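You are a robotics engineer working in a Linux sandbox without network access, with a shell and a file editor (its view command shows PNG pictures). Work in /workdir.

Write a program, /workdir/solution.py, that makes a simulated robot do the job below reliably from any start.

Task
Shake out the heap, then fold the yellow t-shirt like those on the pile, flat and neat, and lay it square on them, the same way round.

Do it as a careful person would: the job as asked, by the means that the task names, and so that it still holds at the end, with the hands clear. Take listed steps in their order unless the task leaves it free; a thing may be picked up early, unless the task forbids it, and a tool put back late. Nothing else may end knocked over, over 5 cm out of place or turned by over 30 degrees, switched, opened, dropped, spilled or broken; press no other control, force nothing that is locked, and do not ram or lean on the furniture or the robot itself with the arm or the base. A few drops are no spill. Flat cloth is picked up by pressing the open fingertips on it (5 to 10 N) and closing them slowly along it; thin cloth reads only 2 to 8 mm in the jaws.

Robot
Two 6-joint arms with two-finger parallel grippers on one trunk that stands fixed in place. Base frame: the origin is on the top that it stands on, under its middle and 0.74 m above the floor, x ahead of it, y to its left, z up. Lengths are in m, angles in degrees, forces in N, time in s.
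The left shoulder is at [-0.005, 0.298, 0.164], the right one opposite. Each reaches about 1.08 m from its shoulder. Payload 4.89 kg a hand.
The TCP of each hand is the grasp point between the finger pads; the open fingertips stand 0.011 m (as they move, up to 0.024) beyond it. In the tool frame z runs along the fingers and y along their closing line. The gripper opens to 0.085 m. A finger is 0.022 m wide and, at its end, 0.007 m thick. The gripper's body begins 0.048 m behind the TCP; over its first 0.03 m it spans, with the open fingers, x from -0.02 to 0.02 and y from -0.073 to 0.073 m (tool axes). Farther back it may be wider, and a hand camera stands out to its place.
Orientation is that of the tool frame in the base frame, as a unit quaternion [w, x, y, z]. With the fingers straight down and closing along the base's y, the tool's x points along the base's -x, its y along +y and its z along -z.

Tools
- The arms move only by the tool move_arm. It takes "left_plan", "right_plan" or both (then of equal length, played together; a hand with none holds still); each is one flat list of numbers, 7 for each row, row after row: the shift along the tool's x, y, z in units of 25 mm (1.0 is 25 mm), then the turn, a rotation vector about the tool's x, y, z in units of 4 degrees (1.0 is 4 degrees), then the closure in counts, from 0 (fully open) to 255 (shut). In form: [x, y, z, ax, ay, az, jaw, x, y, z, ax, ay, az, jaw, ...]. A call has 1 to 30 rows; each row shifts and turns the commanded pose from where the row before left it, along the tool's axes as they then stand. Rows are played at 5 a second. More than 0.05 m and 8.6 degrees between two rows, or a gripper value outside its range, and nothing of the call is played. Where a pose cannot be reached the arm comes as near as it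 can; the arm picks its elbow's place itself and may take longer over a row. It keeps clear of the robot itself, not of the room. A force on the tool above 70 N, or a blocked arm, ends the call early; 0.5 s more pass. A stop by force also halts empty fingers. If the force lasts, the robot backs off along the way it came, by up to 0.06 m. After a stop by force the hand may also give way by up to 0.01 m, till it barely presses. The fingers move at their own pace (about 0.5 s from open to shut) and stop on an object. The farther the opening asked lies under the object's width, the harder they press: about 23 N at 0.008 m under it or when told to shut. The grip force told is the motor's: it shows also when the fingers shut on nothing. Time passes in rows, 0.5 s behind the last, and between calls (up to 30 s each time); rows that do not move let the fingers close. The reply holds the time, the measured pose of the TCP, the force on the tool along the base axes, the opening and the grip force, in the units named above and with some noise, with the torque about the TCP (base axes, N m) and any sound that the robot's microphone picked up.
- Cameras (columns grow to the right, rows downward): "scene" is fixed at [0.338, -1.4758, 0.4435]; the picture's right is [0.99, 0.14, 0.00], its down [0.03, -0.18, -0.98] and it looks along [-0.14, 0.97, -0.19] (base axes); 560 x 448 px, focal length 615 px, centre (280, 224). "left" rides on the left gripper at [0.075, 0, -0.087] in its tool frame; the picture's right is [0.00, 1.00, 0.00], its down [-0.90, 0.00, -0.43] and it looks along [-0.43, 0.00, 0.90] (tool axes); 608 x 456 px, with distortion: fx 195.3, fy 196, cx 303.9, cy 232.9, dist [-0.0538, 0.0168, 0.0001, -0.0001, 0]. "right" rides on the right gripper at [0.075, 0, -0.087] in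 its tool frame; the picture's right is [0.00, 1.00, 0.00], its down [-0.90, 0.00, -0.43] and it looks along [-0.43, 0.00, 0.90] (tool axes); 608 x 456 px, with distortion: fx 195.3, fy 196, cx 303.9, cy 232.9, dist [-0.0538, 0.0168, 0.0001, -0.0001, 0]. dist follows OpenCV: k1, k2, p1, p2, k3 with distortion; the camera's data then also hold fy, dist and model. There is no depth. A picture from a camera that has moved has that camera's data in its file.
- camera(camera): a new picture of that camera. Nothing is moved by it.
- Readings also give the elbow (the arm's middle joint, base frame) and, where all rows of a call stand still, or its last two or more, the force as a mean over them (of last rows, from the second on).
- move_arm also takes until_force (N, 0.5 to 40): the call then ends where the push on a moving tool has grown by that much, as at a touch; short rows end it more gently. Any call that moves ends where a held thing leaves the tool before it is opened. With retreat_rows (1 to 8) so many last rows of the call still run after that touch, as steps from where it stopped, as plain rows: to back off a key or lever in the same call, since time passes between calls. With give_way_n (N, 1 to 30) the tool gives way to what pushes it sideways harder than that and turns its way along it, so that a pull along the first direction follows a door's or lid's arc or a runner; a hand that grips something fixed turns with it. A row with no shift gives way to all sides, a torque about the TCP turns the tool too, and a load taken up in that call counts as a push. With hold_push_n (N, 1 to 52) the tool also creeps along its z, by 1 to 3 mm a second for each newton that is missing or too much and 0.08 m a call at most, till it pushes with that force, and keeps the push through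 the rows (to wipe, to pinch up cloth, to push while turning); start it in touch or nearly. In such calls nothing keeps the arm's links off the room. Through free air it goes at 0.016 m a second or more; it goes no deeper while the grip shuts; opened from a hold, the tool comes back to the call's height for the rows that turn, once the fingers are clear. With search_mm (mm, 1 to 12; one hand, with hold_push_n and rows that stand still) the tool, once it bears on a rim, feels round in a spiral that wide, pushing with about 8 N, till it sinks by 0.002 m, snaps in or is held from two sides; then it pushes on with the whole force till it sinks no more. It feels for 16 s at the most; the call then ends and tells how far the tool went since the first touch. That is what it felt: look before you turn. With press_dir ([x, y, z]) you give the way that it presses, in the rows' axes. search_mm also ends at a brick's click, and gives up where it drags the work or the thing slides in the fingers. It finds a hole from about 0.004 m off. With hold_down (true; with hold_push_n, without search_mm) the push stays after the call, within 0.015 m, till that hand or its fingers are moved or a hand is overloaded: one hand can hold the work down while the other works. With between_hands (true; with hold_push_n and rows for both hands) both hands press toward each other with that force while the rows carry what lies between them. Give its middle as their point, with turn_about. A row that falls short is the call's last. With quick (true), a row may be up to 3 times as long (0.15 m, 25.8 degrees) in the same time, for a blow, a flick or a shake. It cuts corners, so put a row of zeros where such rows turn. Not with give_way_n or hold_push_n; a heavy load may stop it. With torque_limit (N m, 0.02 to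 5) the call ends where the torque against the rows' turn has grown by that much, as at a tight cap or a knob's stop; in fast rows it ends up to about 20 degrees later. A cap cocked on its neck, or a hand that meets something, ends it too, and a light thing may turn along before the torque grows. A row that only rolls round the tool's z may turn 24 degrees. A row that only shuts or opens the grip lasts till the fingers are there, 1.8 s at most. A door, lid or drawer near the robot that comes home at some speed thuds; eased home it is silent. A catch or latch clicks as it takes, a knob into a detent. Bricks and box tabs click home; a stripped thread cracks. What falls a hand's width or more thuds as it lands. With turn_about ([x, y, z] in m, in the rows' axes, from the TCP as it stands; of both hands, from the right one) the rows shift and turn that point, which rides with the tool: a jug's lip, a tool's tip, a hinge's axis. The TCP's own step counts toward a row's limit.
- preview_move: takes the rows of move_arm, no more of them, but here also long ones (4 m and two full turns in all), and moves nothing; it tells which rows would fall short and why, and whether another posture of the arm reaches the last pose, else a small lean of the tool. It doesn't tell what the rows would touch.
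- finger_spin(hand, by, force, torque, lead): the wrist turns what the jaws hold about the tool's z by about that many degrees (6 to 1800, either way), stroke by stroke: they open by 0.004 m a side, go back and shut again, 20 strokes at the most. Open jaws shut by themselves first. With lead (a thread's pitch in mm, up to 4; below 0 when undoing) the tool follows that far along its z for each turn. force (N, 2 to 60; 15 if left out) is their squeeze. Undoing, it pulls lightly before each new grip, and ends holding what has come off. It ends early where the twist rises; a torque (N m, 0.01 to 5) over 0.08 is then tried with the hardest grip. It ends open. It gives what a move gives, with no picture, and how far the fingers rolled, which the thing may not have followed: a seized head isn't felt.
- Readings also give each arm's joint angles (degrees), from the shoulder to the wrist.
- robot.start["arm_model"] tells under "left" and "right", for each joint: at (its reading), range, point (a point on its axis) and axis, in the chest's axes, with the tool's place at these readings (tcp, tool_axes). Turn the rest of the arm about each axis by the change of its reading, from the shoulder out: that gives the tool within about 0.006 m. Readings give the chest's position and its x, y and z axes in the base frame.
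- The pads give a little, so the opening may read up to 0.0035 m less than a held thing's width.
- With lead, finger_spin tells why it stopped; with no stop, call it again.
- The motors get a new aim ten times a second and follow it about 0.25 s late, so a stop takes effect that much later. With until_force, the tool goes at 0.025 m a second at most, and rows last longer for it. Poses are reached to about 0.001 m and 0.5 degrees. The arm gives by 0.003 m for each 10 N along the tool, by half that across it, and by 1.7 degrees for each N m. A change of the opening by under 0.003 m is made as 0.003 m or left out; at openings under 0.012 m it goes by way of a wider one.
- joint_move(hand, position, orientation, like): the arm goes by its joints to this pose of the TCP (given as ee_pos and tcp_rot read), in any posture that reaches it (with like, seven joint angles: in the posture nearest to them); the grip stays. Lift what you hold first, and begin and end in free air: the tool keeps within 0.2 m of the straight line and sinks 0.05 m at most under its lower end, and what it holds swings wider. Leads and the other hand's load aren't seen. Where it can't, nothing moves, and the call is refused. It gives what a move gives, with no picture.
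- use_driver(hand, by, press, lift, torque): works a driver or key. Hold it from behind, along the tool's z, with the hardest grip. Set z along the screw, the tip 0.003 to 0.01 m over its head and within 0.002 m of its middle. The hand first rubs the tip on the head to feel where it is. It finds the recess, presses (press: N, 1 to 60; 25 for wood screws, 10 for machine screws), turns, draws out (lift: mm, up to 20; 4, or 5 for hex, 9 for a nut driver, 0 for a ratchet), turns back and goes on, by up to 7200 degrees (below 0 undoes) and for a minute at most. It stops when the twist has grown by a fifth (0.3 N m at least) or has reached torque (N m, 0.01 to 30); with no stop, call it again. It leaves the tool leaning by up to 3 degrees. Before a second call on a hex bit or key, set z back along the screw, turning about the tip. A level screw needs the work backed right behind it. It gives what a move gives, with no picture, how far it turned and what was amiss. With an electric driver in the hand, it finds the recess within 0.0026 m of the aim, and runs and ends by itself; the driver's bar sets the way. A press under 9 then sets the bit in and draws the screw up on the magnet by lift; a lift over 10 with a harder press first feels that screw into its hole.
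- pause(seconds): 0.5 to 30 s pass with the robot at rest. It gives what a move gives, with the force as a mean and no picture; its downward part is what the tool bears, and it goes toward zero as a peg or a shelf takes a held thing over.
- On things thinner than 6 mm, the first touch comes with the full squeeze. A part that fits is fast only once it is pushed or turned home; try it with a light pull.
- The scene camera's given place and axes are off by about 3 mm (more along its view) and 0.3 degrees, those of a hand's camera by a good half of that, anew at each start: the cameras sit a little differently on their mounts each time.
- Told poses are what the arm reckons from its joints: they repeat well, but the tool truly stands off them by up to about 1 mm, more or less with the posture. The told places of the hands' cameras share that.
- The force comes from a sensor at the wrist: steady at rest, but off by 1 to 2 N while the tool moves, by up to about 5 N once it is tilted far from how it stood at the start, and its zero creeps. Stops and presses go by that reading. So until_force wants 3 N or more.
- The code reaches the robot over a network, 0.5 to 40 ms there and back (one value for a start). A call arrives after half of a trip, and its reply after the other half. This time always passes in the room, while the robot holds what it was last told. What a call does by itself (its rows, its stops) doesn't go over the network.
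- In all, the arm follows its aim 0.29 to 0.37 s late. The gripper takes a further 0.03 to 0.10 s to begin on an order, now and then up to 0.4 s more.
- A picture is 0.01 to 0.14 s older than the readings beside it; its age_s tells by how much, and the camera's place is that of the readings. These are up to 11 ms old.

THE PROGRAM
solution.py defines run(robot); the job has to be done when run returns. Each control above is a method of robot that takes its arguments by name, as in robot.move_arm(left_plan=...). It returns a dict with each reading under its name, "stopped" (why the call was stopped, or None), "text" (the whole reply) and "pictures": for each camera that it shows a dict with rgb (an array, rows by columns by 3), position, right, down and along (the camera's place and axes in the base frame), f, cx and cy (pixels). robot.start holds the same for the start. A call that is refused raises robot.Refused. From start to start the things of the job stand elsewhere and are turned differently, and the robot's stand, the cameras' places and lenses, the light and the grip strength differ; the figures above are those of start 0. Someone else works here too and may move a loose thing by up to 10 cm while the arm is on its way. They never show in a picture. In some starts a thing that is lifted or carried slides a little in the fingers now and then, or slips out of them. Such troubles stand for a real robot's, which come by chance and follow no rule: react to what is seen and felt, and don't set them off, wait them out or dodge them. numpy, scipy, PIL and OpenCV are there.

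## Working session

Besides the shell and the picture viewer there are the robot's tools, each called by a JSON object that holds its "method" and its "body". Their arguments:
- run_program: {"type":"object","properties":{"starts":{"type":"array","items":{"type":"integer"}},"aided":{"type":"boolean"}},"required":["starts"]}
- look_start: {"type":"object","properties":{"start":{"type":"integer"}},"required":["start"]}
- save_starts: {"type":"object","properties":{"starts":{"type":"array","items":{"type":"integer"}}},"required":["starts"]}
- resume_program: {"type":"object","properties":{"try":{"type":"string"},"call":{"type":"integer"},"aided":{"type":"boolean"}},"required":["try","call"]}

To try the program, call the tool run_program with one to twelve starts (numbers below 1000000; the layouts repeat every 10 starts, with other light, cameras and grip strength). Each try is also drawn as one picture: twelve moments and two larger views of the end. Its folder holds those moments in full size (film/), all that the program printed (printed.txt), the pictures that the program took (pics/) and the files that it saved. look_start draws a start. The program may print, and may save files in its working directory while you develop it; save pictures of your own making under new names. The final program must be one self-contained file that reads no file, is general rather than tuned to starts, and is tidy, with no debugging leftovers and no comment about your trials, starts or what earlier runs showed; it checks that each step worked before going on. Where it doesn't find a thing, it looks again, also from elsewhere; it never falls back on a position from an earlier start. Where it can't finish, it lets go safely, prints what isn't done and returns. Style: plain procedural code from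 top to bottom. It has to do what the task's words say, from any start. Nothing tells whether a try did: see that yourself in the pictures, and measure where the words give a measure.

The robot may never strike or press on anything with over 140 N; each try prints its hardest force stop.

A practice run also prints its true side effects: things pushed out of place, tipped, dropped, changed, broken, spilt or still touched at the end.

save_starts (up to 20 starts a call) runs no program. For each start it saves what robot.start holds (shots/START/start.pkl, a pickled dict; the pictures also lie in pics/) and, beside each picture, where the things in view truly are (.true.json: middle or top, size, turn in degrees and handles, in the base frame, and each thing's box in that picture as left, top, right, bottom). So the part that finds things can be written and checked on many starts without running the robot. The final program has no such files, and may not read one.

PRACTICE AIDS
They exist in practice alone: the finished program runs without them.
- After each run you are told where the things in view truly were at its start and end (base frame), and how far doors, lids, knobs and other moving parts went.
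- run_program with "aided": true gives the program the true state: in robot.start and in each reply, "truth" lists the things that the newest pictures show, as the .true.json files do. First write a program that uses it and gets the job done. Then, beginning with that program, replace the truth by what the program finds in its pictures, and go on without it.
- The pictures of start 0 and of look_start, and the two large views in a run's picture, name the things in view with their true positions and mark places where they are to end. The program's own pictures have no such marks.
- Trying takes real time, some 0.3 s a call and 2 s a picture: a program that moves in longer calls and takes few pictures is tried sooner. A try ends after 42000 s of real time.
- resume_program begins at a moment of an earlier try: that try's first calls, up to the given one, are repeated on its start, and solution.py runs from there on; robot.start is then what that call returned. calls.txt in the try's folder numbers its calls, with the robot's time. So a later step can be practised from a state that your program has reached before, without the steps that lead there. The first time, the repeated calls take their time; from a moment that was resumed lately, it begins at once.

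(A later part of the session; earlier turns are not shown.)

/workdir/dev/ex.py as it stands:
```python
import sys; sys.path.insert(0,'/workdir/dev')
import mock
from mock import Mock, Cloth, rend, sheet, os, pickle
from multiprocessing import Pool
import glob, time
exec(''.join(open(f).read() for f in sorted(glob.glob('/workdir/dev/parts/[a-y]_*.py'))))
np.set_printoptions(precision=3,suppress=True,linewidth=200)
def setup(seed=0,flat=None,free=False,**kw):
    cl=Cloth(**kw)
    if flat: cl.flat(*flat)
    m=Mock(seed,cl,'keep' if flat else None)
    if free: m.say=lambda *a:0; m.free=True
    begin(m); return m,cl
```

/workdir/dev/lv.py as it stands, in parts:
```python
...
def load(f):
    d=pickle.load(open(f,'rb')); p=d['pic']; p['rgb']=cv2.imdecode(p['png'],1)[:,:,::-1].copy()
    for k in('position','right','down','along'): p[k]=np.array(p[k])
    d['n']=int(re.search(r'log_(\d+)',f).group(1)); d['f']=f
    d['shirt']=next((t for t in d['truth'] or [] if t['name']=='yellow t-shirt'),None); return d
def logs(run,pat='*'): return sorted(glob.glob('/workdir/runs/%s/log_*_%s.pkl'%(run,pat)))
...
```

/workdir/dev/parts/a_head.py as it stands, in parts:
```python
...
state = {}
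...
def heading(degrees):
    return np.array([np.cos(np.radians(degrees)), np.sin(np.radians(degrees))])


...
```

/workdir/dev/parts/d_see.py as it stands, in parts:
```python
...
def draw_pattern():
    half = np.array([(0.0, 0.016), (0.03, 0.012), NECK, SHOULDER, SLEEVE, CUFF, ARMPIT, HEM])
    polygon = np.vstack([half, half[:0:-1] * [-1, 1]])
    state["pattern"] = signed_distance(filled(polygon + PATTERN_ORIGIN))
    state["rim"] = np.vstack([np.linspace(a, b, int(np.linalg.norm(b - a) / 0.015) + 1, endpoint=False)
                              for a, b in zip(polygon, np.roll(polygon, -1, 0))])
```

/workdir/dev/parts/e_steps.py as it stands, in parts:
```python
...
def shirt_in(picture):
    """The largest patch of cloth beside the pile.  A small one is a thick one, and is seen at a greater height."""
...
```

View /tmp/a.png

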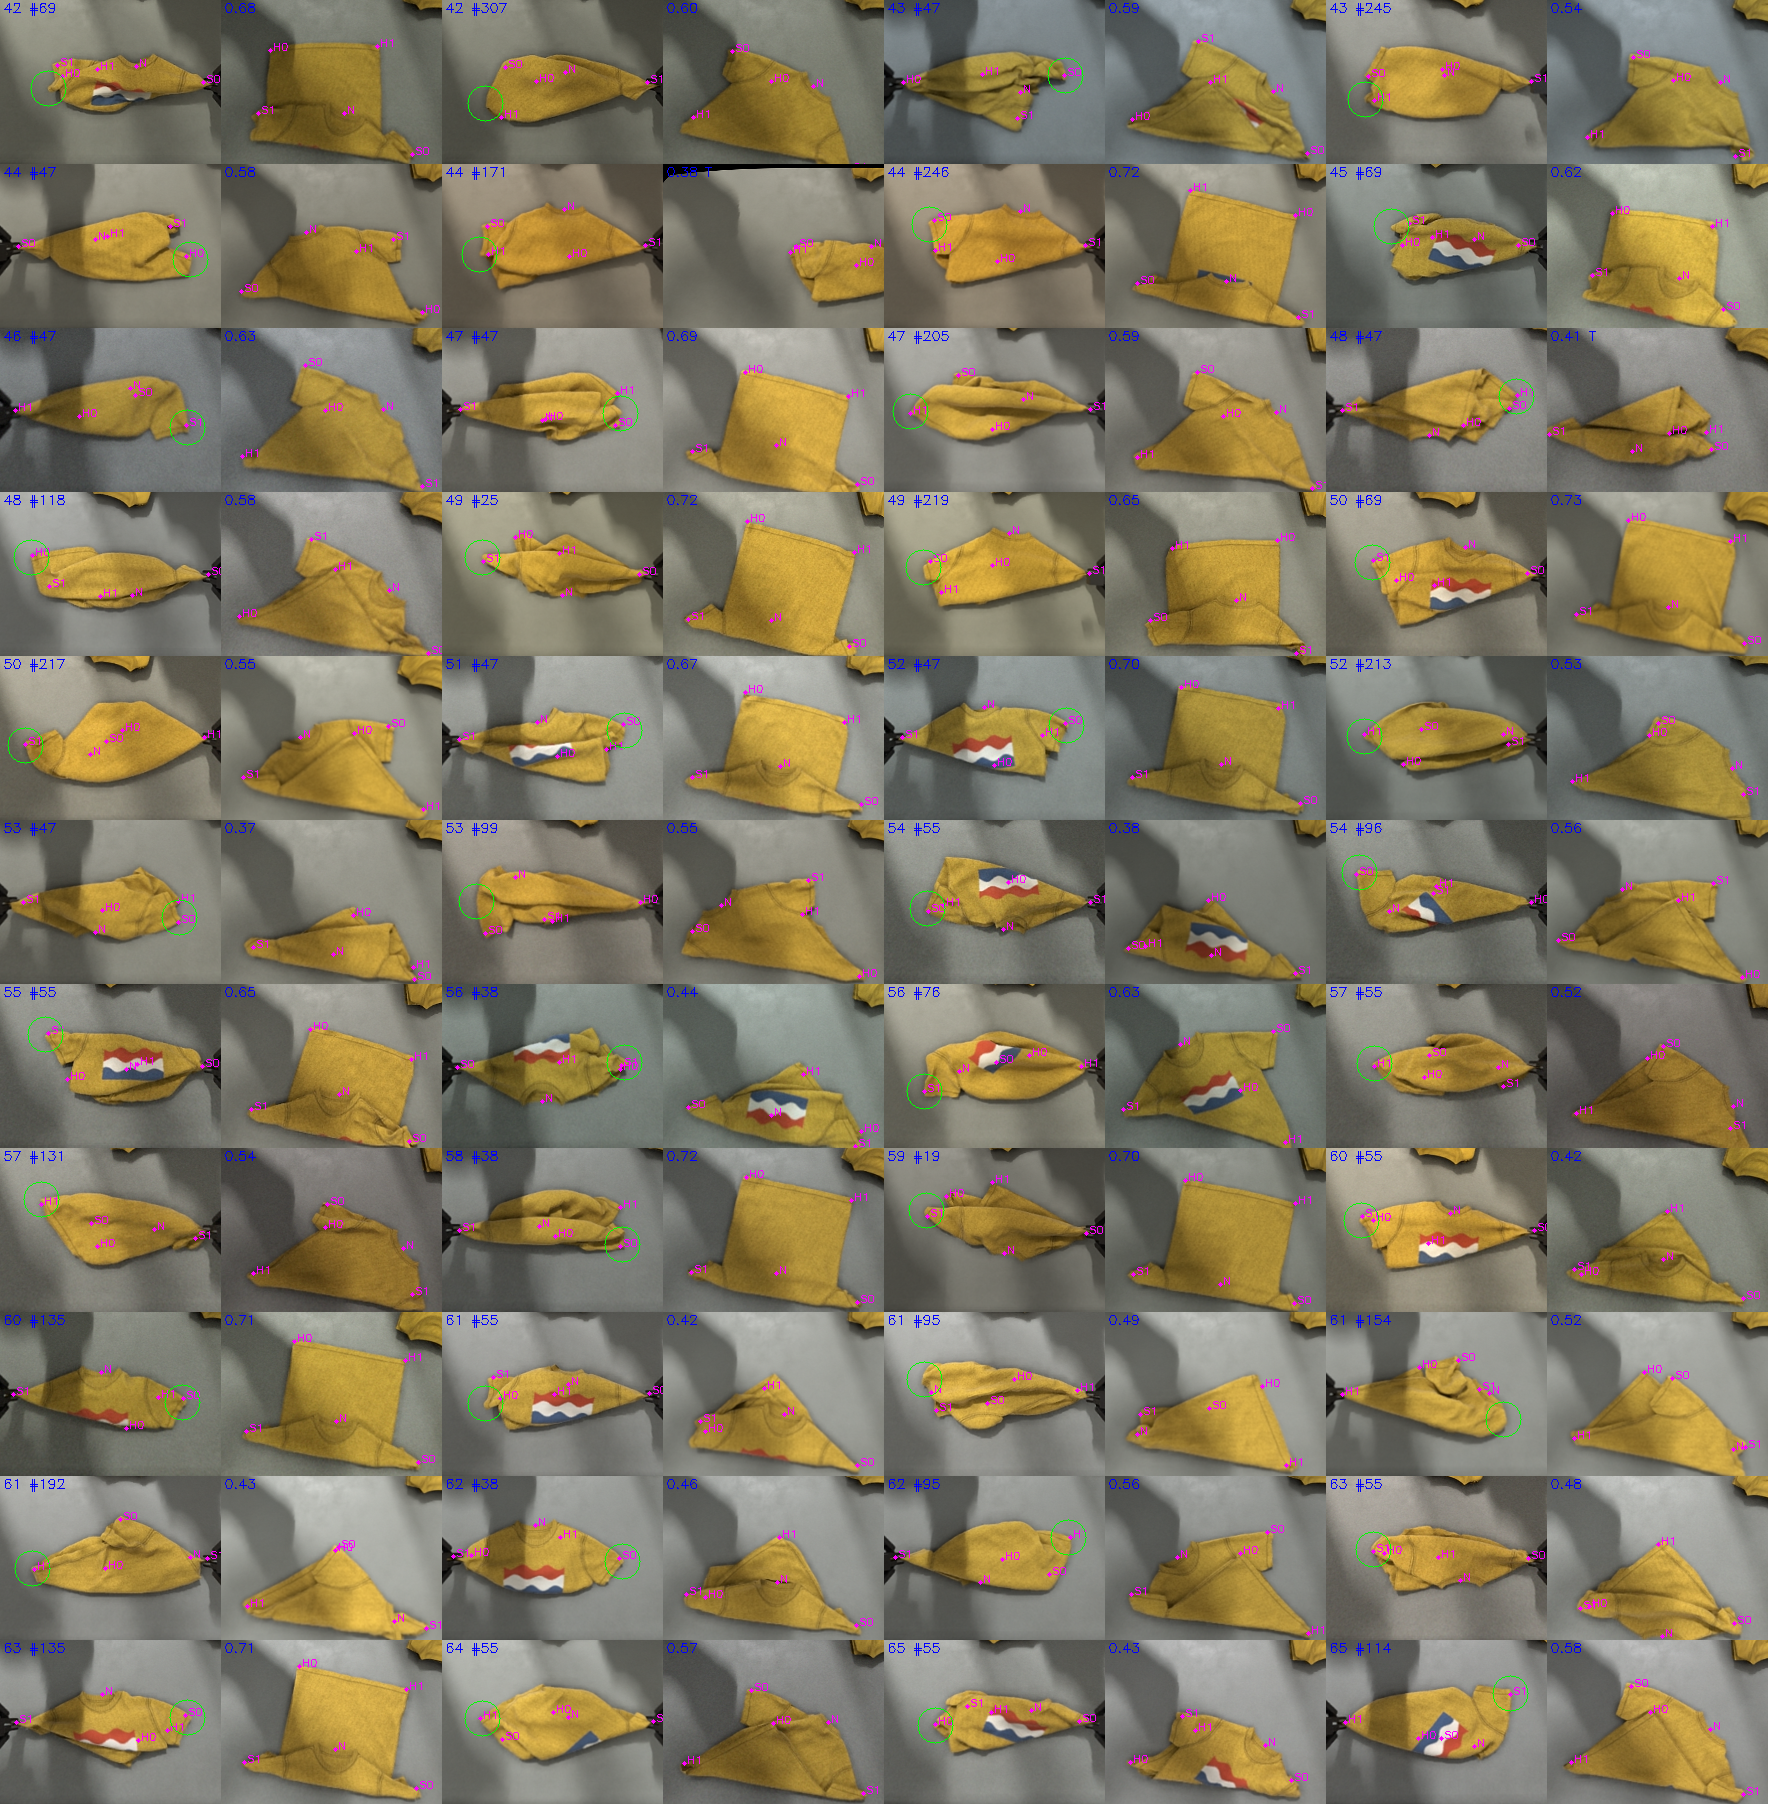

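```bash
cd /workdir/dev; head -c 1500 geo3.py; echo ------; head -c 2500 geo4.py; echo -----; grep -rn "0.081" --include=*.py . | head; for s in 54 55 56 57 58 59 60 62 63 64; do python - <<EOF
from lv import *
d=load(logs('014_start$s','end_left')[-1]); r=d['reply']; t=d['shirt']
print($s, r['left_joint angles'][:3], 'top',t['top_z'],'corners',t['corners'])
EOF
done
```

```text
import os; os.environ['OPENBLAS_NUM_THREADS']='1'
exec(open('parts/a_head.py').read()+open('parts/b_plan.py').read()+open('parts/c_move.py').read())
from multiprocessing import Pool
np.set_printoptions(precision=3,suppress=True,linewidth=200)
def two(paths,d,lean,free,orders=((0,1),(1,0))):
    out=[]
    for order in orders:
        V=[variants(h,[pose_at(p,p[2],bearing(d)-90,-l,0,0.035) for p,l in zip(paths[order[h]],lean)]) for h in(0,1)]
        out+=[plan(np.stack(s,1),[[a,a] for a in free])+(order,) for s in itertools.product(*V)]
    return min(out,key=lambda o:o[2])
T=np.linspace(0,1,5)
def arc(a,b,k): return a+(b-a)*((1-np.cos(np.pi*T))/2)[:,None]+UP*(k*np.linalg.norm(b-a)/2*np.sin(np.pi*T)+0.015*T)[:,None]
POLY=np.array([(s*u,v) for u,v in[(0.052,0),(0.135,0.038),(0.19,0.075),(0.243,0.11),(0.19,0.187),(0.157,0.25),(0.157,0.33),(0.157,0.415),(0.07,0.415),(0,0.415)] for s in(1,-1)])
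def score(a):
    side,de,x,y=a; c=np.array([x,y,0]); B=np.r_[heading(de),0]; A=np.r_[heading(de+90*side),0]; W=lambda u,v:c+A*(0.21-v)+B*u
    P=np.array([W(*p) for p in POLY])
    if P[:,0].max()>0.665 or P[:,1].min()<-0.45 or ((P[:,0]<0.28)&(P[:,1]>0.05)).any() or np.hypot(P[:,0]-0.06,P[:,1]+0.42).min()<0.14 or P[:,0].min()<0.11: return None
    nat=((0,1),) if side>0 else ((1,0),)
    L=35*np.clip(2*T-1,0,1); F=[ON_CLOTH,CARRY,CARRY,CARRY,SET_DOWN]; r=[]
    r.append(two([np.array([W(u+du,v)+UP*(z+k*h) for du,z,k in((-0.5,0.47,1),(-0.35,0.37,0.9),(-0.21,0.25,0.7),(-0.07,0.1,0.3),(0,0.0------
"""plan costs of the real strokes, without cloth"""
from ex import *
import ex
G=vars(ex); draw_pattern()
class Done(Exception): pass
LOG=[]
def fake_take(shirt,options,freedom,thick=False):
    best=None
    for option in options:
        strokes=[variants(h,option[h]) if h in option else [[parked(h,np.array(option[1-h]))]*len(freedom)] for h in(0,1)]; al=[freedom if h in option else [FREE]*len(freedom) for h in(0,1)]
        for l,r in itertools.product(*strokes):
            k,room,c=plan(np.stack([l,r],1),np.stack(al,1))
            if best is None or c<best[0]: best=(c,room,k,options.index(option) if len(options)==1 else [o is option for o in options].index(True))
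    LOG.append(best); raise Done
G['take']=fake_take; G['tip_near']=lambda s,p,o:p
state.update(holding=[False,False],pile=dict(heading=0,back=np.array([0.03,0.19]),length=0.214,width=0.178))
def cost(f,*a):
    try: f(*a)
    except Done: return LOG[-1]
def fmt(b): return '%.3f c%.0f'%(b[1],b[0])
def crossed(a):
    x,y,be=a; th=be+16; pose=np.array([0,0,th],float); pose[:2]=np.array([x,y])-place(pose,np.array(HEM)*[1,1]); return a,cost(lay_sideways,None,pose,1)
def spread(a):
    x,y,th=a; pose=np.array([0,0,th],float); pose[:2]=np.array([x,y])-place(pose,(0,0.21)); G['SPREAD_POSE']=pose
    r=[cost(lay_sideways,None,pose,s) for s in(1,-1)]+[cost(fold_side,None,pose,s) for s in(-1,1)]
    r.append(cost(fold_in_half,None,dict(heading=th,back=place(pose,(0,0.415)),length=0.415,width=0.178)))
    return a,r,place(pose,state['rim'])
if __name__=='__main__':
    for a,b in Pool(2).map(crossed,[(x,y,be) for be in(180,190,200) for x in(0.58,0.6,0.62) for y in(0.05,0.15)]): print(a,fmt(b),b[2][0,:,3:6].round().tolist())
    for a,r,P in Pool(2).map(spread,[(x,y,th) for th in(95,105,115) for x in(0.39,0.41,0.43) for y in(-0.12,-0.08,-0.04)]): print(a,' | '.join(map(fmt,r)),'o%d'%r[-1][3],r[-1][2][-1,:,3:6].round().tolist(),'xmax %.3f'%P[:,0].max(),'ymax near %.3f'%P[P[:,0]<0.285,1].max())
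-----
./parts_B/a_head.py:40:LINK_RADII = np.array([0.081, 0.09, 0.054, 0.078, 0.04, 0.057, 0.036, 0.038, 0.016, 0.018, 0.018, 0.009])
./parts/a_head.py:50:LINK_RADII = np.array([0.081, 0.09, 0.054, 0.078, 0.04, 0.057, 0.036, 0.038, 0.016, 0.018, 0.018, 0.009])
54 [24.3, -16.5, 0.0] top 0.081 corners [[0.036, 0.053, 0.043], [0.247, 0.142, 0.036], [0.192, 0.3, 0.04], [-0.016, 0.245, 0.073]]
55 [24.6, -17.1, 0.0] top 0.076 corners [[0.069, 0.073, 0.043], [0.235, 0.07, 0.026], [0.22, 0.293, 0.025], [0.027, 0.252, 0.054]]
56 [24.2, -17.5, 0.0] top 0.092 corners [[0.197, 0.097, 0.031], [0.232, 0.274, 0.057], [0.027, 0.302, 0.059], [0.021, 0.124, 0.08]]
57 [24.7, -16.7, 0.0] top 0.087 corners [[0.04, 0.099, 0.047], [0.24, 0.152, 0.041], [0.178, 0.341, 0.025], [-0.006, 0.283, 0.047]]
58 [24.8, -18.1, 0.0] top 0.078 corners [[0.209, 0.059, 0.047], [0.279, 0.267, 0.034], [0.083, 0.314, 0.064], [0.028, 0.141, 0.045]]
59 [24.2, -16.9, 0.0] top 0.075 corners [[0.062, 0.082, 0.055], [0.249, 0.116, 0.032], [0.188, 0.33, 0.052], [0.003, 0.251, 0.059]]
60 [24.8, -17.9, 0.0] top 0.079 corners [[0.217, 0.063, 0.065], [0.261, 0.249, 0.062], [0.075, 0.282, 0.06], [0.034, 0.113, 0.049]]
62 [24.1, -15.6, 0.0] top 0.09 corners [[0.189, 0.085, 0.058], [0.198, 0.274, 0.035], [0.001, 0.283, 0.049], [-0.016, 0.107, 0.048]]
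63 [24.5, -17.4, 0.0] top 0.094 corners [[0.191, 0.079, 0.042], [0.254, 0.271, 0.053], [0.062, 0.318, 0.047], [0.012, 0.15, 0.072]]
64 [24.1, -16.1, 0.0] top 0.082 corners [[0.03, 0.073, 0.06], [0.221, 0.121, 0.05], [0.177, 0.301, 0.048], [-0.017, 0.243, 0.057]]
```

```bash
cd /workdir/dev; cat > t35.py <<'EOF'
"""edges of the strip and of the packet, across the body's middle line"""
from lv import *
from ex import *
draw_pattern(); np.set_printoptions(precision=0)
for run in sys.argv[1:]:
    tr=open('/workdir/runs/%s/trace.txt'%run).read()
    m=re.findall(r'#(\d+)\s+one side \[([^\]]*)\]',tr); s=re.findall(r'#(\d+)\s+strip .* True',tr); p=re.findall(r'#(\d+)\s+packet .* True',tr)
    if not(m and s): continue
    pose=np.array(m[-1][1].split(),float)
    get=lambda n:load(glob.glob('/workdir/runs/%s/log_%03d_look*'%(run,int(n)))[0])
    d=get(s[0]); state['pile']=d['pile']; sh=shirt_in(d['pic']); R=np.array([heading(pose[2]-90),-heading(pose[2])]).T
    P=(sh['points']-pose[:2])@R; st=(0.035,0.07,0.11,0.16,0.22,0.3,0.39)
    lo=np.array([P[abs(P[:,1]-v)<0.004,0].min() for v in st]); hi=np.array([P[abs(P[:,1]-v)<0.004,0].max() for v in st])
    print(run[-2:],'strip lo',1e3*lo,'hi',1e3*hi,'w',1e3*(hi-lo),'neck',1e3*(np.array(d['shirt']['neck'][:2])-pose[:2])@R)
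    if p:
        d=get(p[0]); sh=shirt_in(d['pic']); P=(sh['points']-pose[:2])@R; st=(0.25,0.3,0.35,0.39)
        lo=np.array([P[abs(P[:,1]-v)<0.004,0].min() for v in st]); hi=np.array([P[abs(P[:,1]-v)<0.004,0].max() for v in st])
        print('      packet lo',1e3*lo,'hi',1e3*hi,'w',1e3*(hi-lo),'neck',1e3*(np.array(d['shirt']['neck'][:2])-pose[:2])@R,'fold',1e3*np.array([P[abs(P[:,0]-u)<0.004,1].min() for u in(-.06,0,.06)]),'end %.0f'%(1e3*P[:,1].max()))
EOF
python t35.py 014_start{55,56,58,59,60,63,64}
```

```text
55 strip lo [-99. -95. -91. -87. -87. -85. -80.] hi [90. 95. 96. 95. 99. 98. 91.] w [188. 190. 187. 182. 186. 183. 171.] neck [-1. 10.]
      packet lo [-93. -95. -97. -95.] hi [93. 97. 98. 97.] w [186. 191. 195. 192.] neck [  9. 429.] fold [232. 223. 219.] end 439
56 strip lo [-81. -83. -84. -84. -83. -79. -73.] hi [ 92.  96.  97.  97.  98. 102. 103.] w [172. 180. 181. 181. 182. 181. 176.] neck [6. 1.]
      packet lo [-67. -76. -77. -73.] hi [118. 118. 115. 113.] w [185. 193. 192. 186.] neck [  9. 446.] fold [213. 221. 223.] end 455
58 strip lo [-109. -106. -103.  -98.  -93.  -86.  -78.] hi [ 92.  93.  94.  95.  97. 102. 102.] w [201. 199. 197. 193. 190. 188. 180.] neck [-2.  7.]
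      packet lo [-82. -84. -86. -87.] hi [106. 110. 111. 111.] w [188. 194. 197. 198.] neck [ 12. 439.] fold [225. 219. 218.] end 448
59 strip lo [-89. -88. -87. -85. -86. -87. -81.] hi [ 89.  92.  95.  93.  96. 100. 102.] w [178. 181. 181. 179. 182. 187. 183.] neck [9. 6.]
      packet lo [-86. -86. -83. -81.] hi [97. 97. 99. 95.] w [183. 182. 182. 177.] neck [ 24. 438.] fold [231. 224. 220.] end 455
60 strip lo [-91. -91. -91. -90. -89. -86. -80.] hi [89. 91. 91. 90. 91. 95. 94.] w [181. 182. 182. 180. 180. 181. 174.] neck [4. 7.]
      packet lo [-95. -91. -89. -88.] hi [77. 92. 92. 91.] w [172. 182. 181. 179.] neck [  4. 430.] fold [235. 230. 223.] end 441
63 strip lo [-98. -95. -93. -90. -87. -81. -73.] hi [ 91.  93.  94.  92.  95. 100. 102.] w [189. 188. 186. 182. 182. 181. 176.] neck [-0.  7.]
      packet lo [-74. -76. -82. -84.] hi [112. 110. 113. 112.] w [186. 187. 195. 196.] neck [ 20. 445.] fold [225. 225. 227.] end 454
64 strip lo [-71. -74. -75. -76. -75. -77. -76.] hi [114. 111. 109. 105. 104.  98.  90.] w [185. 185. 184. 181. 179. 176. 166.] neck [11.  5.]
      packet lo [-81. -83. -89. -91.] hi [97. 96. 95. 95.] w [179. 179. 184. 186.] neck [-10. 448.] fold [236. 236. 233.] end 450
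```

```bash
cd /workdir/dev; cat sub.py; cat t25.py; cat t10.py; cat z_dry.py
```

```text
def sub(f,a,b):
    p='/workdir/dev/parts/'+f; s=open(p).read(); assert s.count(a)==1,(s.count(a),a); open(p,'w').write(s.replace(a,b))
def between(f,a,b,new):
    p='/workdir/dev/parts/'+f; s=open(p).read(); i=s.index(a); j=s.index(b,i) if b else len(s); open(p,'w').write(s[:i]+new+s[j:])
from lv import *
import ex
from ex import *
draw_pattern()
def pile_of(run):
    d=load(logs(run,'look_*')[0]); 
    for f in logs(run,'look_*')[:2]:
        b=[b for b in map(as_packet,patches(top_view(load(f)['pic'],PILE_TOP-0.004))) if b]
        if b: return b[0]
def one(run):
    out=[run]; tr=open('/workdir/runs/%s/trace.txt'%run).read().split('\n'); steps={}
    for l in tr:
        m=re.search(r'#(\d+) +>> (\w+)(.*)',l)
        if m: steps[int(m.group(1))]=m.group(2)+(' up' if m.group(3).endswith('1.0') and 'hem' in m.group(2) else '')
    state.update(pile=pile_of(run),lays=[],spread=None); pk=None
    for f in logs(run,'look_*')[2:]:
        d=load(f); n=d['n']; prev=[steps[k] for k in steps if k<n][-1:]; prev=prev[0] if prev else ''
        if 'draw_out' in prev or not prev: continue
        if 'draw_onto' in prev:
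            ex.look=lambda *a:d['pic']
            try: r=packet_on_pile(pk)
            except Trouble as e: r=None; out.append(str(e))
            if r: t=measure(r[0],state['pile']['heading']); out.append('  #%d onpile %s %.0f together %.3f %.3f %s'%(n,r[1]['centre']-state['pile']['centre'],r[1]['heading']-state['pile']['heading'],t['length'],t['width'],r[2]))
            continue
        if d['pic']['position'][0]<0.3: continue
        sh=shirt_in(d['pic'])
        if not sh or not sh['whole']: continue
        s='  #%d after %s: '%(n,prev)
        if prev=='fold_over':
            st=measure(sh,state['spread'][2]); line=np.array([180,state['pile']['width']/2]); p,e=refine(np.append(state['spread'],line),sh)
            s+='side %s (%.1f mm %s) strip %s (%.3f %.3f %.3f) packet %s'%(one_side_folded(sh) is not None,e*1000,p[3:],bool(neat_strip(sh)),st['length'],st['width'],st['ragged'],bool(neat_packet(sh)))
            if as_packet(sh): pk=as_packet(sh); s+=' (%.3f %.3f %.3f)'%(pk['length'],pk['width'],pk['ragged'])
            if one_side_folded(sh) is not None: state['spread']=one_side_folded(sh)
        else:
            state['lays']={'spread_between_ends':[],'lay_sideways':['side'],'lay_by_hem':['hem'],'lay_by_hem up':['hem']}[prev]
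            fl=flat_pose(sh); state['spread']=recognise(sh,[()])[0]
            s+='FLAT' if fl is not None else ''
            s+=' '+' '.join(w[0].__name__+'(%s)'%w[2] for w in ways_to_lay(sh)[0])+(' up' if is_face_up(sh) else '')
        out.append(s)
    print('\n'.join(out),flush=True)
Pool(2).map(one,[r.split('/')[-1] for r in sorted(glob.glob('/workdir/runs/012_*'))],1)
for run,n in (('012_start45',268),('012_start52',396)):
    d=load([f for f in logs(run,'*') if 'log_%d'%n in f][0]); state['pile']=p0=pile_of(run); ex.photo=lambda h:d['pic']; follow_pile()
    t0=[t for t in load(logs(run,'look_*')[0])['truth'] if t['name'].startswith('folded')][0]; t=[t for t in d['truth'] if t['name'].startswith('folded')][0]
    print(run,'seen',state['pile']['centre']-p0['centre'],state['pile']['heading']-p0['heading'],'true',np.subtract(t['centre'],t0['centre']),t['yaw']-t0['yaw'],[len(b)/len(p0['band']) for b in whole_bands(top_view(d['pic'],0.038),p0)])
from ex import *
import ex
from g5 import piles,names
draw_pattern()
def attempt(f,*a):
    got=[]
    def take(shirt,options,freedom,thick=False):
        t=time.time(); res=[]; P=ex.plan
        def plan(*a,**k): r=P(*a,**k); res.append((round(float(r[1]),3),round(r[2]))); return r
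        ex.plan=plan
        try: o,keys=choose(options,freedom)
        except OutOfReach: keys=None
        ex.plan=P; got.append((keys,res,time.time()-t)); raise KeyError
    ex.take=take
    try: f(*a)
    except KeyError: pass
    return got[0]
def fresh(p):
    state.update(holding=[False,False],poses=np.zeros((2,7)),lays=[],setbacks=0,pile=dict(centre=p[:2]+0.004*heading(p[2]),heading=p[2],length=0.213,width=0.177,back=p[:2]-0.102*heading(p[2])))
def one(p):
    fresh(p); g=spreading_place(); pk=dict(heading=g[2]-180,back=place(g,[(0,0.225)])[0],length=0.222,width=0.184); s=str(p)
    for box,z in((pk,0.0),(dict(state['pile'],length=0.222),PILE_TOP)):
        keys,res,dt=attempt(stack,None,box,z); s+='\n   %s of %d %.1fs'%(min(res,key=lambda r:r[1]),len(res),dt)
        if keys is not None:
            sg=np.sign(np.cos(np.radians(keys[-1,:,3]-p[2]-90)))
            s+=' yaw %s lanes %s %s'%(keys[-1,:,3].round(),((keys[-1,:,:2]-state['pile']['centre'])@heading(p[2]+90)),names[clearances(keys[-1]).argmin()])
            if z>0: s+=''.join('\n        lean %s roll %s'%((-keys[:,h,4]*sg[h]).round().astype(int),(keys[:,h,5]*sg[h]).round().astype(int)) for h in(0,1))
    print(s,flush=True)
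if __name__=='__main__': Pool(2).map(one,list(piles))


# ================================================================ practice: empty-handed rehearsal
SPREAD_HOURS, FOLD_HOURS = 1, 1
def variant(number): return dict(PACKET_WAY=[PACKET_WAY, [(-0.25, 1.12), (-0.15, 0.98), (0.36, 0.92), (0.72, 0.66), (0.93, 0.36), (1.0, 0.09)]][number % 2])
def has_cloth(hand): return state['poses'][hand, 6] < 0.005
def still_there(*a): return True
def pinch(key, hands, thick=False):
    key = key.copy(); key[hands, 2] += 0.015; key[hands, 6] = 0; follow([key]); state['holding'] = [True, True]
def run(robot):
    begin(robot); draw_pattern(); find_pile(); goal = spreading_place()
    def step(f, *a):
        try: f(*a)
        except (Trouble, robot.Refused) as e:
            say('FAILED', f, e); print('FAILED', e); state['holding'] = [False, False]
    packet = dict(heading=goal[2] - 180, back=place(goal, [(0, 0.225)])[0], length=0.22, width=0.184)
    step(stack, None, packet, 0.0)
    step(packet_on_pile, state['pile'])
    step(stack, None, dict(state['pile'], length=0.22), PILE_TOP)
    step(packet_on_pile, state['pile'])
```

```bash
cd /workdir/dev; ls; ls parts; wc -l parts/*; cat build.sh; cat parts/a_head.py parts/b_plan.py
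```

```text
arm.py
base.py
build.sh
cloth.py
e1.py
e2.py
e3.py
ed1.py
ed2.py
ed3.py
ex.py
exp.py
f1.py
f2.py
f3.py
f4.py
f5.py
fit.npy
full.py
g1.py
g2.py
g5.py
geo.py
geo2.py
geo3.py
geo4.py
jit.py
kin.py
l1.py
l2.py
l3.py
l4.py
l5.py
l6.py
lab.py
lib1.py
lv.py
mock.py
mock0.py
mont.py
p1.py
p2.py
p3.py
parts
parts_B
piles.npy
pr.py
rend.py
seg.py
sheet1.py
smoke.py
smoke2.py
stage.py
sub.py
t1.py
t10.py
t11.py
t12.py
t13.py
t14.py
t15.py
t16.py
t2.py
t20.py
t21.py
t22.py
t23.py
t24.py
t25.py
t26.py
t27.py
t3.py
t30.py
t31.py
t32.py
t33.py
t34.py
t35.py
t4.py
t5.py
t6.py
t7.py
t8.py
t9.py
v2.py
v3.py
v4.py
v5.py
v6.py
v7.py
v8.py
v9.py
vis.py
z_a.py
z_dry.py
z_log.py
z_probe.py
a_head.py
b_plan.py
c_move.py
d_see.py
e_steps.py
f_run.py
  105 parts/a_head.py
  170 parts/b_plan.py
  157 parts/c_move.py
  229 parts/d_see.py
  455 parts/e_steps.py
   74 parts/f_run.py
 1190 total
#!/bin/sh
# build.sh [settings]: the program, with the practice log if settings are named
cd /workdir/dev; cat parts/[a-f]_*.py > ../solution.py
[ -n "$1" ] && cat $1 z_log.py >> ../solution.py
wc -l ../solution.py
"""Shake out a heaped t-shirt, fold it like those on the pile and lay it on them."""
import itertools

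import cv2
import numpy as np
from scipy import ndimage, optimize, stats
from scipy.spatial.transform import Rotation

# Hand 0 is the left one, hand 1 the right one.  A pose is [x, y, z, yaw, lean, roll, gap]:
# the point between the fingertips, the turn about the vertical, the tilt along the closing
# line, the tilt about the closing line and the opening.
HANDS = ("left", "right")
SIDE = (1.0, -1.0)
UP = np.array([0.0, 0.0, 1.0])
FINGERS_DOWN = np.diag([-1.0, 1.0, -1.0])
WALL_X = 0.70

# The table's top as a grid of cells.
CELL = 0.002
GRID = np.stack(np.meshgrid(np.arange(-0.07, 0.696, CELL), np.arange(-0.47, 0.55, CELL), indexing="ij"), -1)
PILE_TOP = 0.042

# Half of the shirt's pattern: across from its middle, and down from the top of its collar.
NECK, SHOULDER, SLEEVE = (0.055, 0.0), (0.17, 0.055), (0.247, 0.11)
CUFF, ARMPIT, HEM = (0.197, 0.176), (0.16, 0.17), (0.153, 0.424)
FOLD_LINES = [(53, 0.2), (127, 0.2), (0, 0), (180, 0), (27, 0.046), (153, 0.046), (-90, -0.11)]
PATTERN_ORIGIN = np.array([0.3, -0.17])

# Where the shirt is spread for folding (x, y, the collar's heading), and how its edges are pinched.
SPREAD_POSE, WORK_SPOT = np.array([0.365, 0.11, 102.0]), (0.41, -0.1)
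GAP, BITE, PRESS, STROKE, LAY_HEIGHT = 0.04, 0.025, 0.001, 0.025, 0.008
LONG_SPAN, HEAP_AREA = 0.435, 0.06
ROUNDS, PATIENCE = 40, 650

# The hem's way in a lay: the share of its turn that is done, its distance from the collar's place and its height.
HEM_WAY = [(0.5, 0.2, 0.47), (0.75, 0.2, 0.46), (1, 0.2, 0.42), (1, 0, 0.22), (1, -0.03, 0.44), (1, -0.03, 0.4),
           (1, 0.06, 0.31), (1, 0.18, 0.21), (1, 0.33, 0.088), (1, HEM[1] - BITE, LAY_HEIGHT)]

# For each fold: an allowance for its bend, and the heights at which the two hands let go.
SIDE_FOLDS = {-1: (0.01, (0.02, 0.014)), 1: (0.006, (0.03, 0.014))}
HALF_FOLD = (0.034, (0.022, 0.022))
SIZE_TOLERANCE, ROUNDED_EDGES = 0.023, 0.007

# How the folded shirt is pinched, and the way of its held edge over the pile, in hanging lengths back and up.
PACKET_GAP, PACKET_BITE, PACKET_LEAD = 0.055, 0.01, 0.033
PACKET_LANES = [(0.072, -0.072), (0.055, -0.072), (0.072, -0.055)]
PACKET_WAY = [(-0.25, 1.12), (-0.15, 0.98), (0.32, 0.84), (0.6, 0.6), (0.85, 0.32), (1.0, 0.09)]

# The arms and the camera mast as capsules.
LINK_RADII = np.array([0.081, 0.09, 0.054, 0.078, 0.04, 0.057, 0.036, 0.038, 0.016, 0.018, 0.018, 0.009])
MAST = np.array([[[0.005, 0.0, 0.1], [-0.187, 0.007, 0.9]],
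                 [[0.0, 0.003, 0.0], [0.0, 0.003, 0.018]],
                 [[-0.03, 0.0, 0.08], [0.0, 0.0, 0.08]]])
MAST_RADII = np.array([0.019, 0.063, 0.038])
ROOM = 0.035

# How far the planner may shift each number of a pose.
FIXED = (0, 0, 0, 0, 0, 0)
ON_CLOTH = (0, 0, 0, 0, 0, 6)
SET_DOWN = (0, 0, 0, 8, 8, 12)
SQUARELY = (0, 0, 0, 8, 15, 20)
CARRY = (0, 0, 0, 30, 25, 25)
LOOSE = (0.02, 0.02, 0.01, 30, 25, 25)
VIEW = (0.02, 0.02, 0.02, 10, 5, 5)
FREE = (0.08, 0.08, 0.05, 40, 25, 25)

state = {}


def unit(v):
    return v / (np.linalg.norm(v, axis=-1, keepdims=True) + 1e-12)


def dot(a, b):
    return np.einsum("...i,...i", a, b)


def heading(degrees):
    return np.array([np.cos(np.radians(degrees)), np.sin(np.radians(degrees))])


def bearing(v):
    return np.degrees(np.arctan2(v[1], v[0]))


def wrap(degrees):
    return (degrees + 180) % 360 - 180


def nearest_way(axis, rough):
    """Of the two headings along an axis, the one that is nearer to the rough one."""
    return rough + wrap(2 * (axis - rough)) / 2


class Trouble(Exception):
    """A step did not work."""


class OutOfReach(Trouble):
    """The hands cannot get to where a step needs them."""


def check(good, otherwise):
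    if not good:
        raise Trouble(otherwise)


# ---------------------------------------------------------------- planning

def finger_reach(gap):
    """How far the fingertips stand beyond the TCP at this opening."""
    return np.sqrt(0.0568 ** 2 - (gap / 2 - 0.0054) ** 2) - 0.0325


def tool_frame(poses):
    """TCP positions and rotation matrices of poses."""
    angles = poses[..., [3, 5, 4]].reshape(-1, 3)
    turn = Rotation.from_euler("ZYX", angles, degrees=True).as_matrix() @ FINGERS_DOWN
    turn = turn.reshape(poses.shape[:-1] + (3, 3))
    return poses[..., :3] - turn[..., 2] * finger_reach(poses[..., 6:]), turn


def arm_links(hand, poses):
    """The ends of an arm's links, and how far it is from the limits of its joints."""
    tcp, turn = tool_frame(poses)
    x, y, z = turn[..., 0], turn[..., 1], turn[..., 2]
    base = np.array([0.06, 0.42 * SIDE[hand], 0.164]) + 0 * tcp
    wrist = tcp - 0.242 * z
    out = wrist - base
    radius = np.hypot(out[..., 0], out[..., 1])
    pan = np.arctan2(out[..., 1], out[..., 0]) + SIDE[hand] * np.arcsin(np.minimum(0.134 / radius, 1))
    inward = SIDE[hand] * np.stack([np.sin(pan), -np.cos(pan), 0 * pan], -1)
    crossed = SIDE[hand] * np.cross(inward, z)
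    back = -unit(crossed)
    knuckle = wrist + 0.1 * back
    forearm_end = knuckle - 0.134 * inward
    span = np.linalg.norm(forearm_end - base, axis=-1, keepdims=True)
    way = (forearm_end - base) / span
    along = (0.425 ** 2 - 0.392 ** 2 + span ** 2) / (2 * span)
    rise = np.sqrt(np.maximum(0.425 ** 2 - along ** 2, 0))
    elbow = base + way * along + rise * SIDE[hand] * np.cross(inward, way)
    spread, tips = (0.035 + 0.4 * poses[..., 6:]) * y, (0.002 + 0.5 * poses[..., 6:]) * y
    links = [(base * [1, 1, 0], base + 0.019 * UP), (base + 0.012 * inward, base + 0.14 * inward),
             (base + 0.139 * inward, elbow + 0.139 * inward), (elbow + 0.179 * inward, elbow + 0.023 * inward),
             (elbow, forearm_end), (forearm_end, forearm_end + 0.109 * inward), (knuckle + 0.031 * back, wrist),
             (wrist - 0.029 * z, tcp - 0.119 * z), (tcp + 0.079 * x - 0.1 * z, tcp + 0.06 * x - 0.11 * z),
             (tcp - 0.042 * x - 0.093 * z + 0.01 * y, tcp - 0.042 * x - 0.093 * z - 0.01 * y),
             (tcp - 0.064 * z + spread, tcp - 0.064 * z - spread), (tcp + 0.012 * z + tips, tcp + 0.012 * z - tips)]
    twist = np.degrees(pan) - poses[..., 3]
    spin = twist + wrap(np.degrees(np.arctan2(dot(np.cross(back, x), z), dot(back, x))) - twist)
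    limits = [0.812 - span[..., 0], span[..., 0] - 0.15, radius - 0.135,
              0.3 * (np.linalg.norm(crossed, axis=-1) - 0.2), 0.003 * (175 - np.abs(spin))]
    return np.stack([np.stack(link, -2) for link in links], -3), limits


def capsule_gaps(first, first_radii, second, second_radii):
    """For each capsule of the first set, the room between it and the second set."""
    u = first[..., :, None, 1, :] - first[..., :, None, 0, :]
    v = second[..., None, :, 1, :] - second[..., None, :, 0, :]
    w = first[..., :, None, 0, :] - second[..., None, :, 0, :]
    uu, uv, vv, uw, vw = dot(u, u), dot(u, v), dot(v, v), dot(u, w), dot(v, w)
    s = np.clip((uv * vw - vv * uw) / (uu * vv - uv * uv + 1e-12), 0, 1)
    t = np.clip((uv * s + vw) / vv, 0, 1)
    s = np.clip((uv * t - uw) / uu, 0, 1)
    between = w + u * s[..., None] - v * t[..., None]
    return (np.sqrt(dot(between, between)) - second_radii).min(-1) - first_radii


def clearances(poses):
    """Room left, in metres, to everything that limits a pair of poses; more is counted where less will do."""
    arms, room = [], []
    for hand in (0, 1):
        links, limits = arm_links(hand, poses[..., hand, :])
        arms.append(links)
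        room += limits
        room.append(capsule_gaps(links[..., 2:, :, :], LINK_RADII[2:], MAST, MAST_RADII).min(-1) + 0.018)
        room.append(capsule_gaps(links[..., 5:, :, :], LINK_RADII[5:], links[..., :3, :, :], LINK_RADII[:3]).min(-1) + 0.018)
        room.append((WALL_X + 0.01 - links[..., 0].max(-1) - LINK_RADII).min(-1))
        room.append((links[..., 2:-1, :, 2].min(-1) - LINK_RADII[2:-1]).min(-1) + 0.02)
    between = capsule_gaps(arms[0], LINK_RADII, arms[1], LINK_RADII) + 0.006
    return np.concatenate([np.stack(room, -1), between], -1)


def plan(keys, freedom):
    """Shift the key poses within their freedom till the path between them is clear.

    Returns the new keys, the least clearance and the cost.
    """
    keys, freedom = np.array(keys, float), np.array(freedom, float)
    size = np.abs(np.diff(keys, axis=0))[..., :6] / [0.06, 0.06, 0.06, 20, 12, 12]
    places = np.concatenate([[0]] + [i + np.linspace(0, 1, int(s.max()) + 2)[1:] for i, s in enumerate(size)])
    blend = np.maximum(1 - np.abs(places[:, None] - np.arange(len(keys))), 0)
    nudge = np.tile([0.001, 0.001, 0.001, 0.3, 0.3, 0.3], 2)
    probes = np.pad(np.vstack([np.zeros(12), np.diag(nudge)]).reshape(13, 1, 2, 6), [(0, 0)] * 3 + [(0, 1)])
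    index = np.arange(len(keys))
    smooth = np.linalg.cholesky(0.8 ** np.abs(index[:, None] - index))
    basis = np.einsum("kc,kj->kjc", freedom.reshape(-1, 12), smooth)
    weights = np.zeros((len(keys), 12))
    best = None
    for _ in range(14):
        shifted = keys.copy()
        shifted[..., :6] += np.einsum("kjc,jc->kc", basis, weights).reshape(-1, 2, 6)
        room = clearances(np.einsum("sk,khc->shc", blend, shifted) + probes)
        lack = np.maximum(ROOM - room[0], 0) / 0.003
        cost = (lack ** 2).sum() + (weights ** 2).sum()
        if best is None or cost < best[2]:
            best = shifted, room[0].min(), cost
        if not lack.any():
            break
        sample, item = np.nonzero(lack)
        slope = (room[1:, sample, item] - room[0, sample, item]).T / nudge / 0.003
        jacobian = np.einsum("mc,mk,kjc->mjc", slope, blend[sample], basis, optimize=True).reshape(len(sample), -1)
        normal = jacobian.T @ jacobian + 4 * np.eye(weights.size)
        step = np.linalg.solve(normal, jacobian.T @ lack[sample, item] - weights.ravel())
        weights += step.reshape(-1, 12) * 0.8 / max(0.8, np.abs(step).max())
    return best


def pose_at(point, z, yaw, lean=0.0, roll=0.0, gap=0.0):
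    return np.array([point[0], point[1], z, yaw, lean, roll, gap])


def parked(hand, visited=None):
    """A pose out of the way, and farther off if the other hand visits places near this arm's foot."""
    if visited is not None and np.linalg.norm(visited[:, :2] - [0.06, 0.42 * SIDE[hand]], axis=1).min() < 0.4:
        return pose_at((0.17, 0.84 * SIDE[hand]), 0.35, 30 * SIDE[hand], gap=0.04)
    return pose_at((0.42, 0.54 * SIDE[hand]), 0.28, -25 * SIDE[hand], gap=0.04)


def variants(hand, stroke):
    """The same stroke of the fingertips with the hand either way round, within the wrist's turn."""
    found = []
    for sign in (1, -1):
        poses = np.array(stroke)
        poses[:, 3] += 90 * (1 - sign)
        poses[:, 4:6] *= sign
        if state["holding"][hand]:
            poses[:, 3] += 360 * round((state["poses"][hand, 3] - poses[0, 3]) / 360)
            if abs(poses[0, 3] - state["poses"][hand, 3]) <= 90:
                poses[0] = state["poses"][hand]
                return [poses]
        else:
            middle = (poses[:, 3].max() + poses[:, 3].min()) / 2 + 45 * SIDE[hand]
            poses[:, 3] += wrap(middle) - middle
            found.append(poses)
    return found


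def choose(options, freedom, either_way=True):
    """Plan the options, each a {hand: stroke}, till one is good; return it with its key poses.

    A hand without a stroke keeps out of the way, or stays where it is if it holds the shirt.
    """
    best = None
    for option in options:
        strokes, allowed = [], []
        for hand in (0, 1):
            if hand in option:
                strokes.append(variants(hand, option[hand]) if either_way else [option[hand]])
                allowed.append([FIXED if state["holding"][hand] else freedom[0]] + freedom[1:])
            elif state["holding"][hand]:
                strokes.append([[state["poses"][hand]] * len(freedom)])
                allowed.append([FIXED] * len(freedom))
            else:
                strokes.append([[parked(hand, np.array(option[1 - hand]))] * len(freedom)])
                allowed.append([FREE] * len(freedom))
        for left, right in itertools.product(*strokes):
            keys, room, cost = plan(np.stack([left, right], 1), np.stack(allowed, 1))
            if best is None or cost < best[0]:
                best = cost, room, option, keys
        if best[0] < 8:
            break
    if best is None or best[1] < 0.02:
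        raise OutOfReach("the hands cannot get there")
    return best[2], best[3]
```

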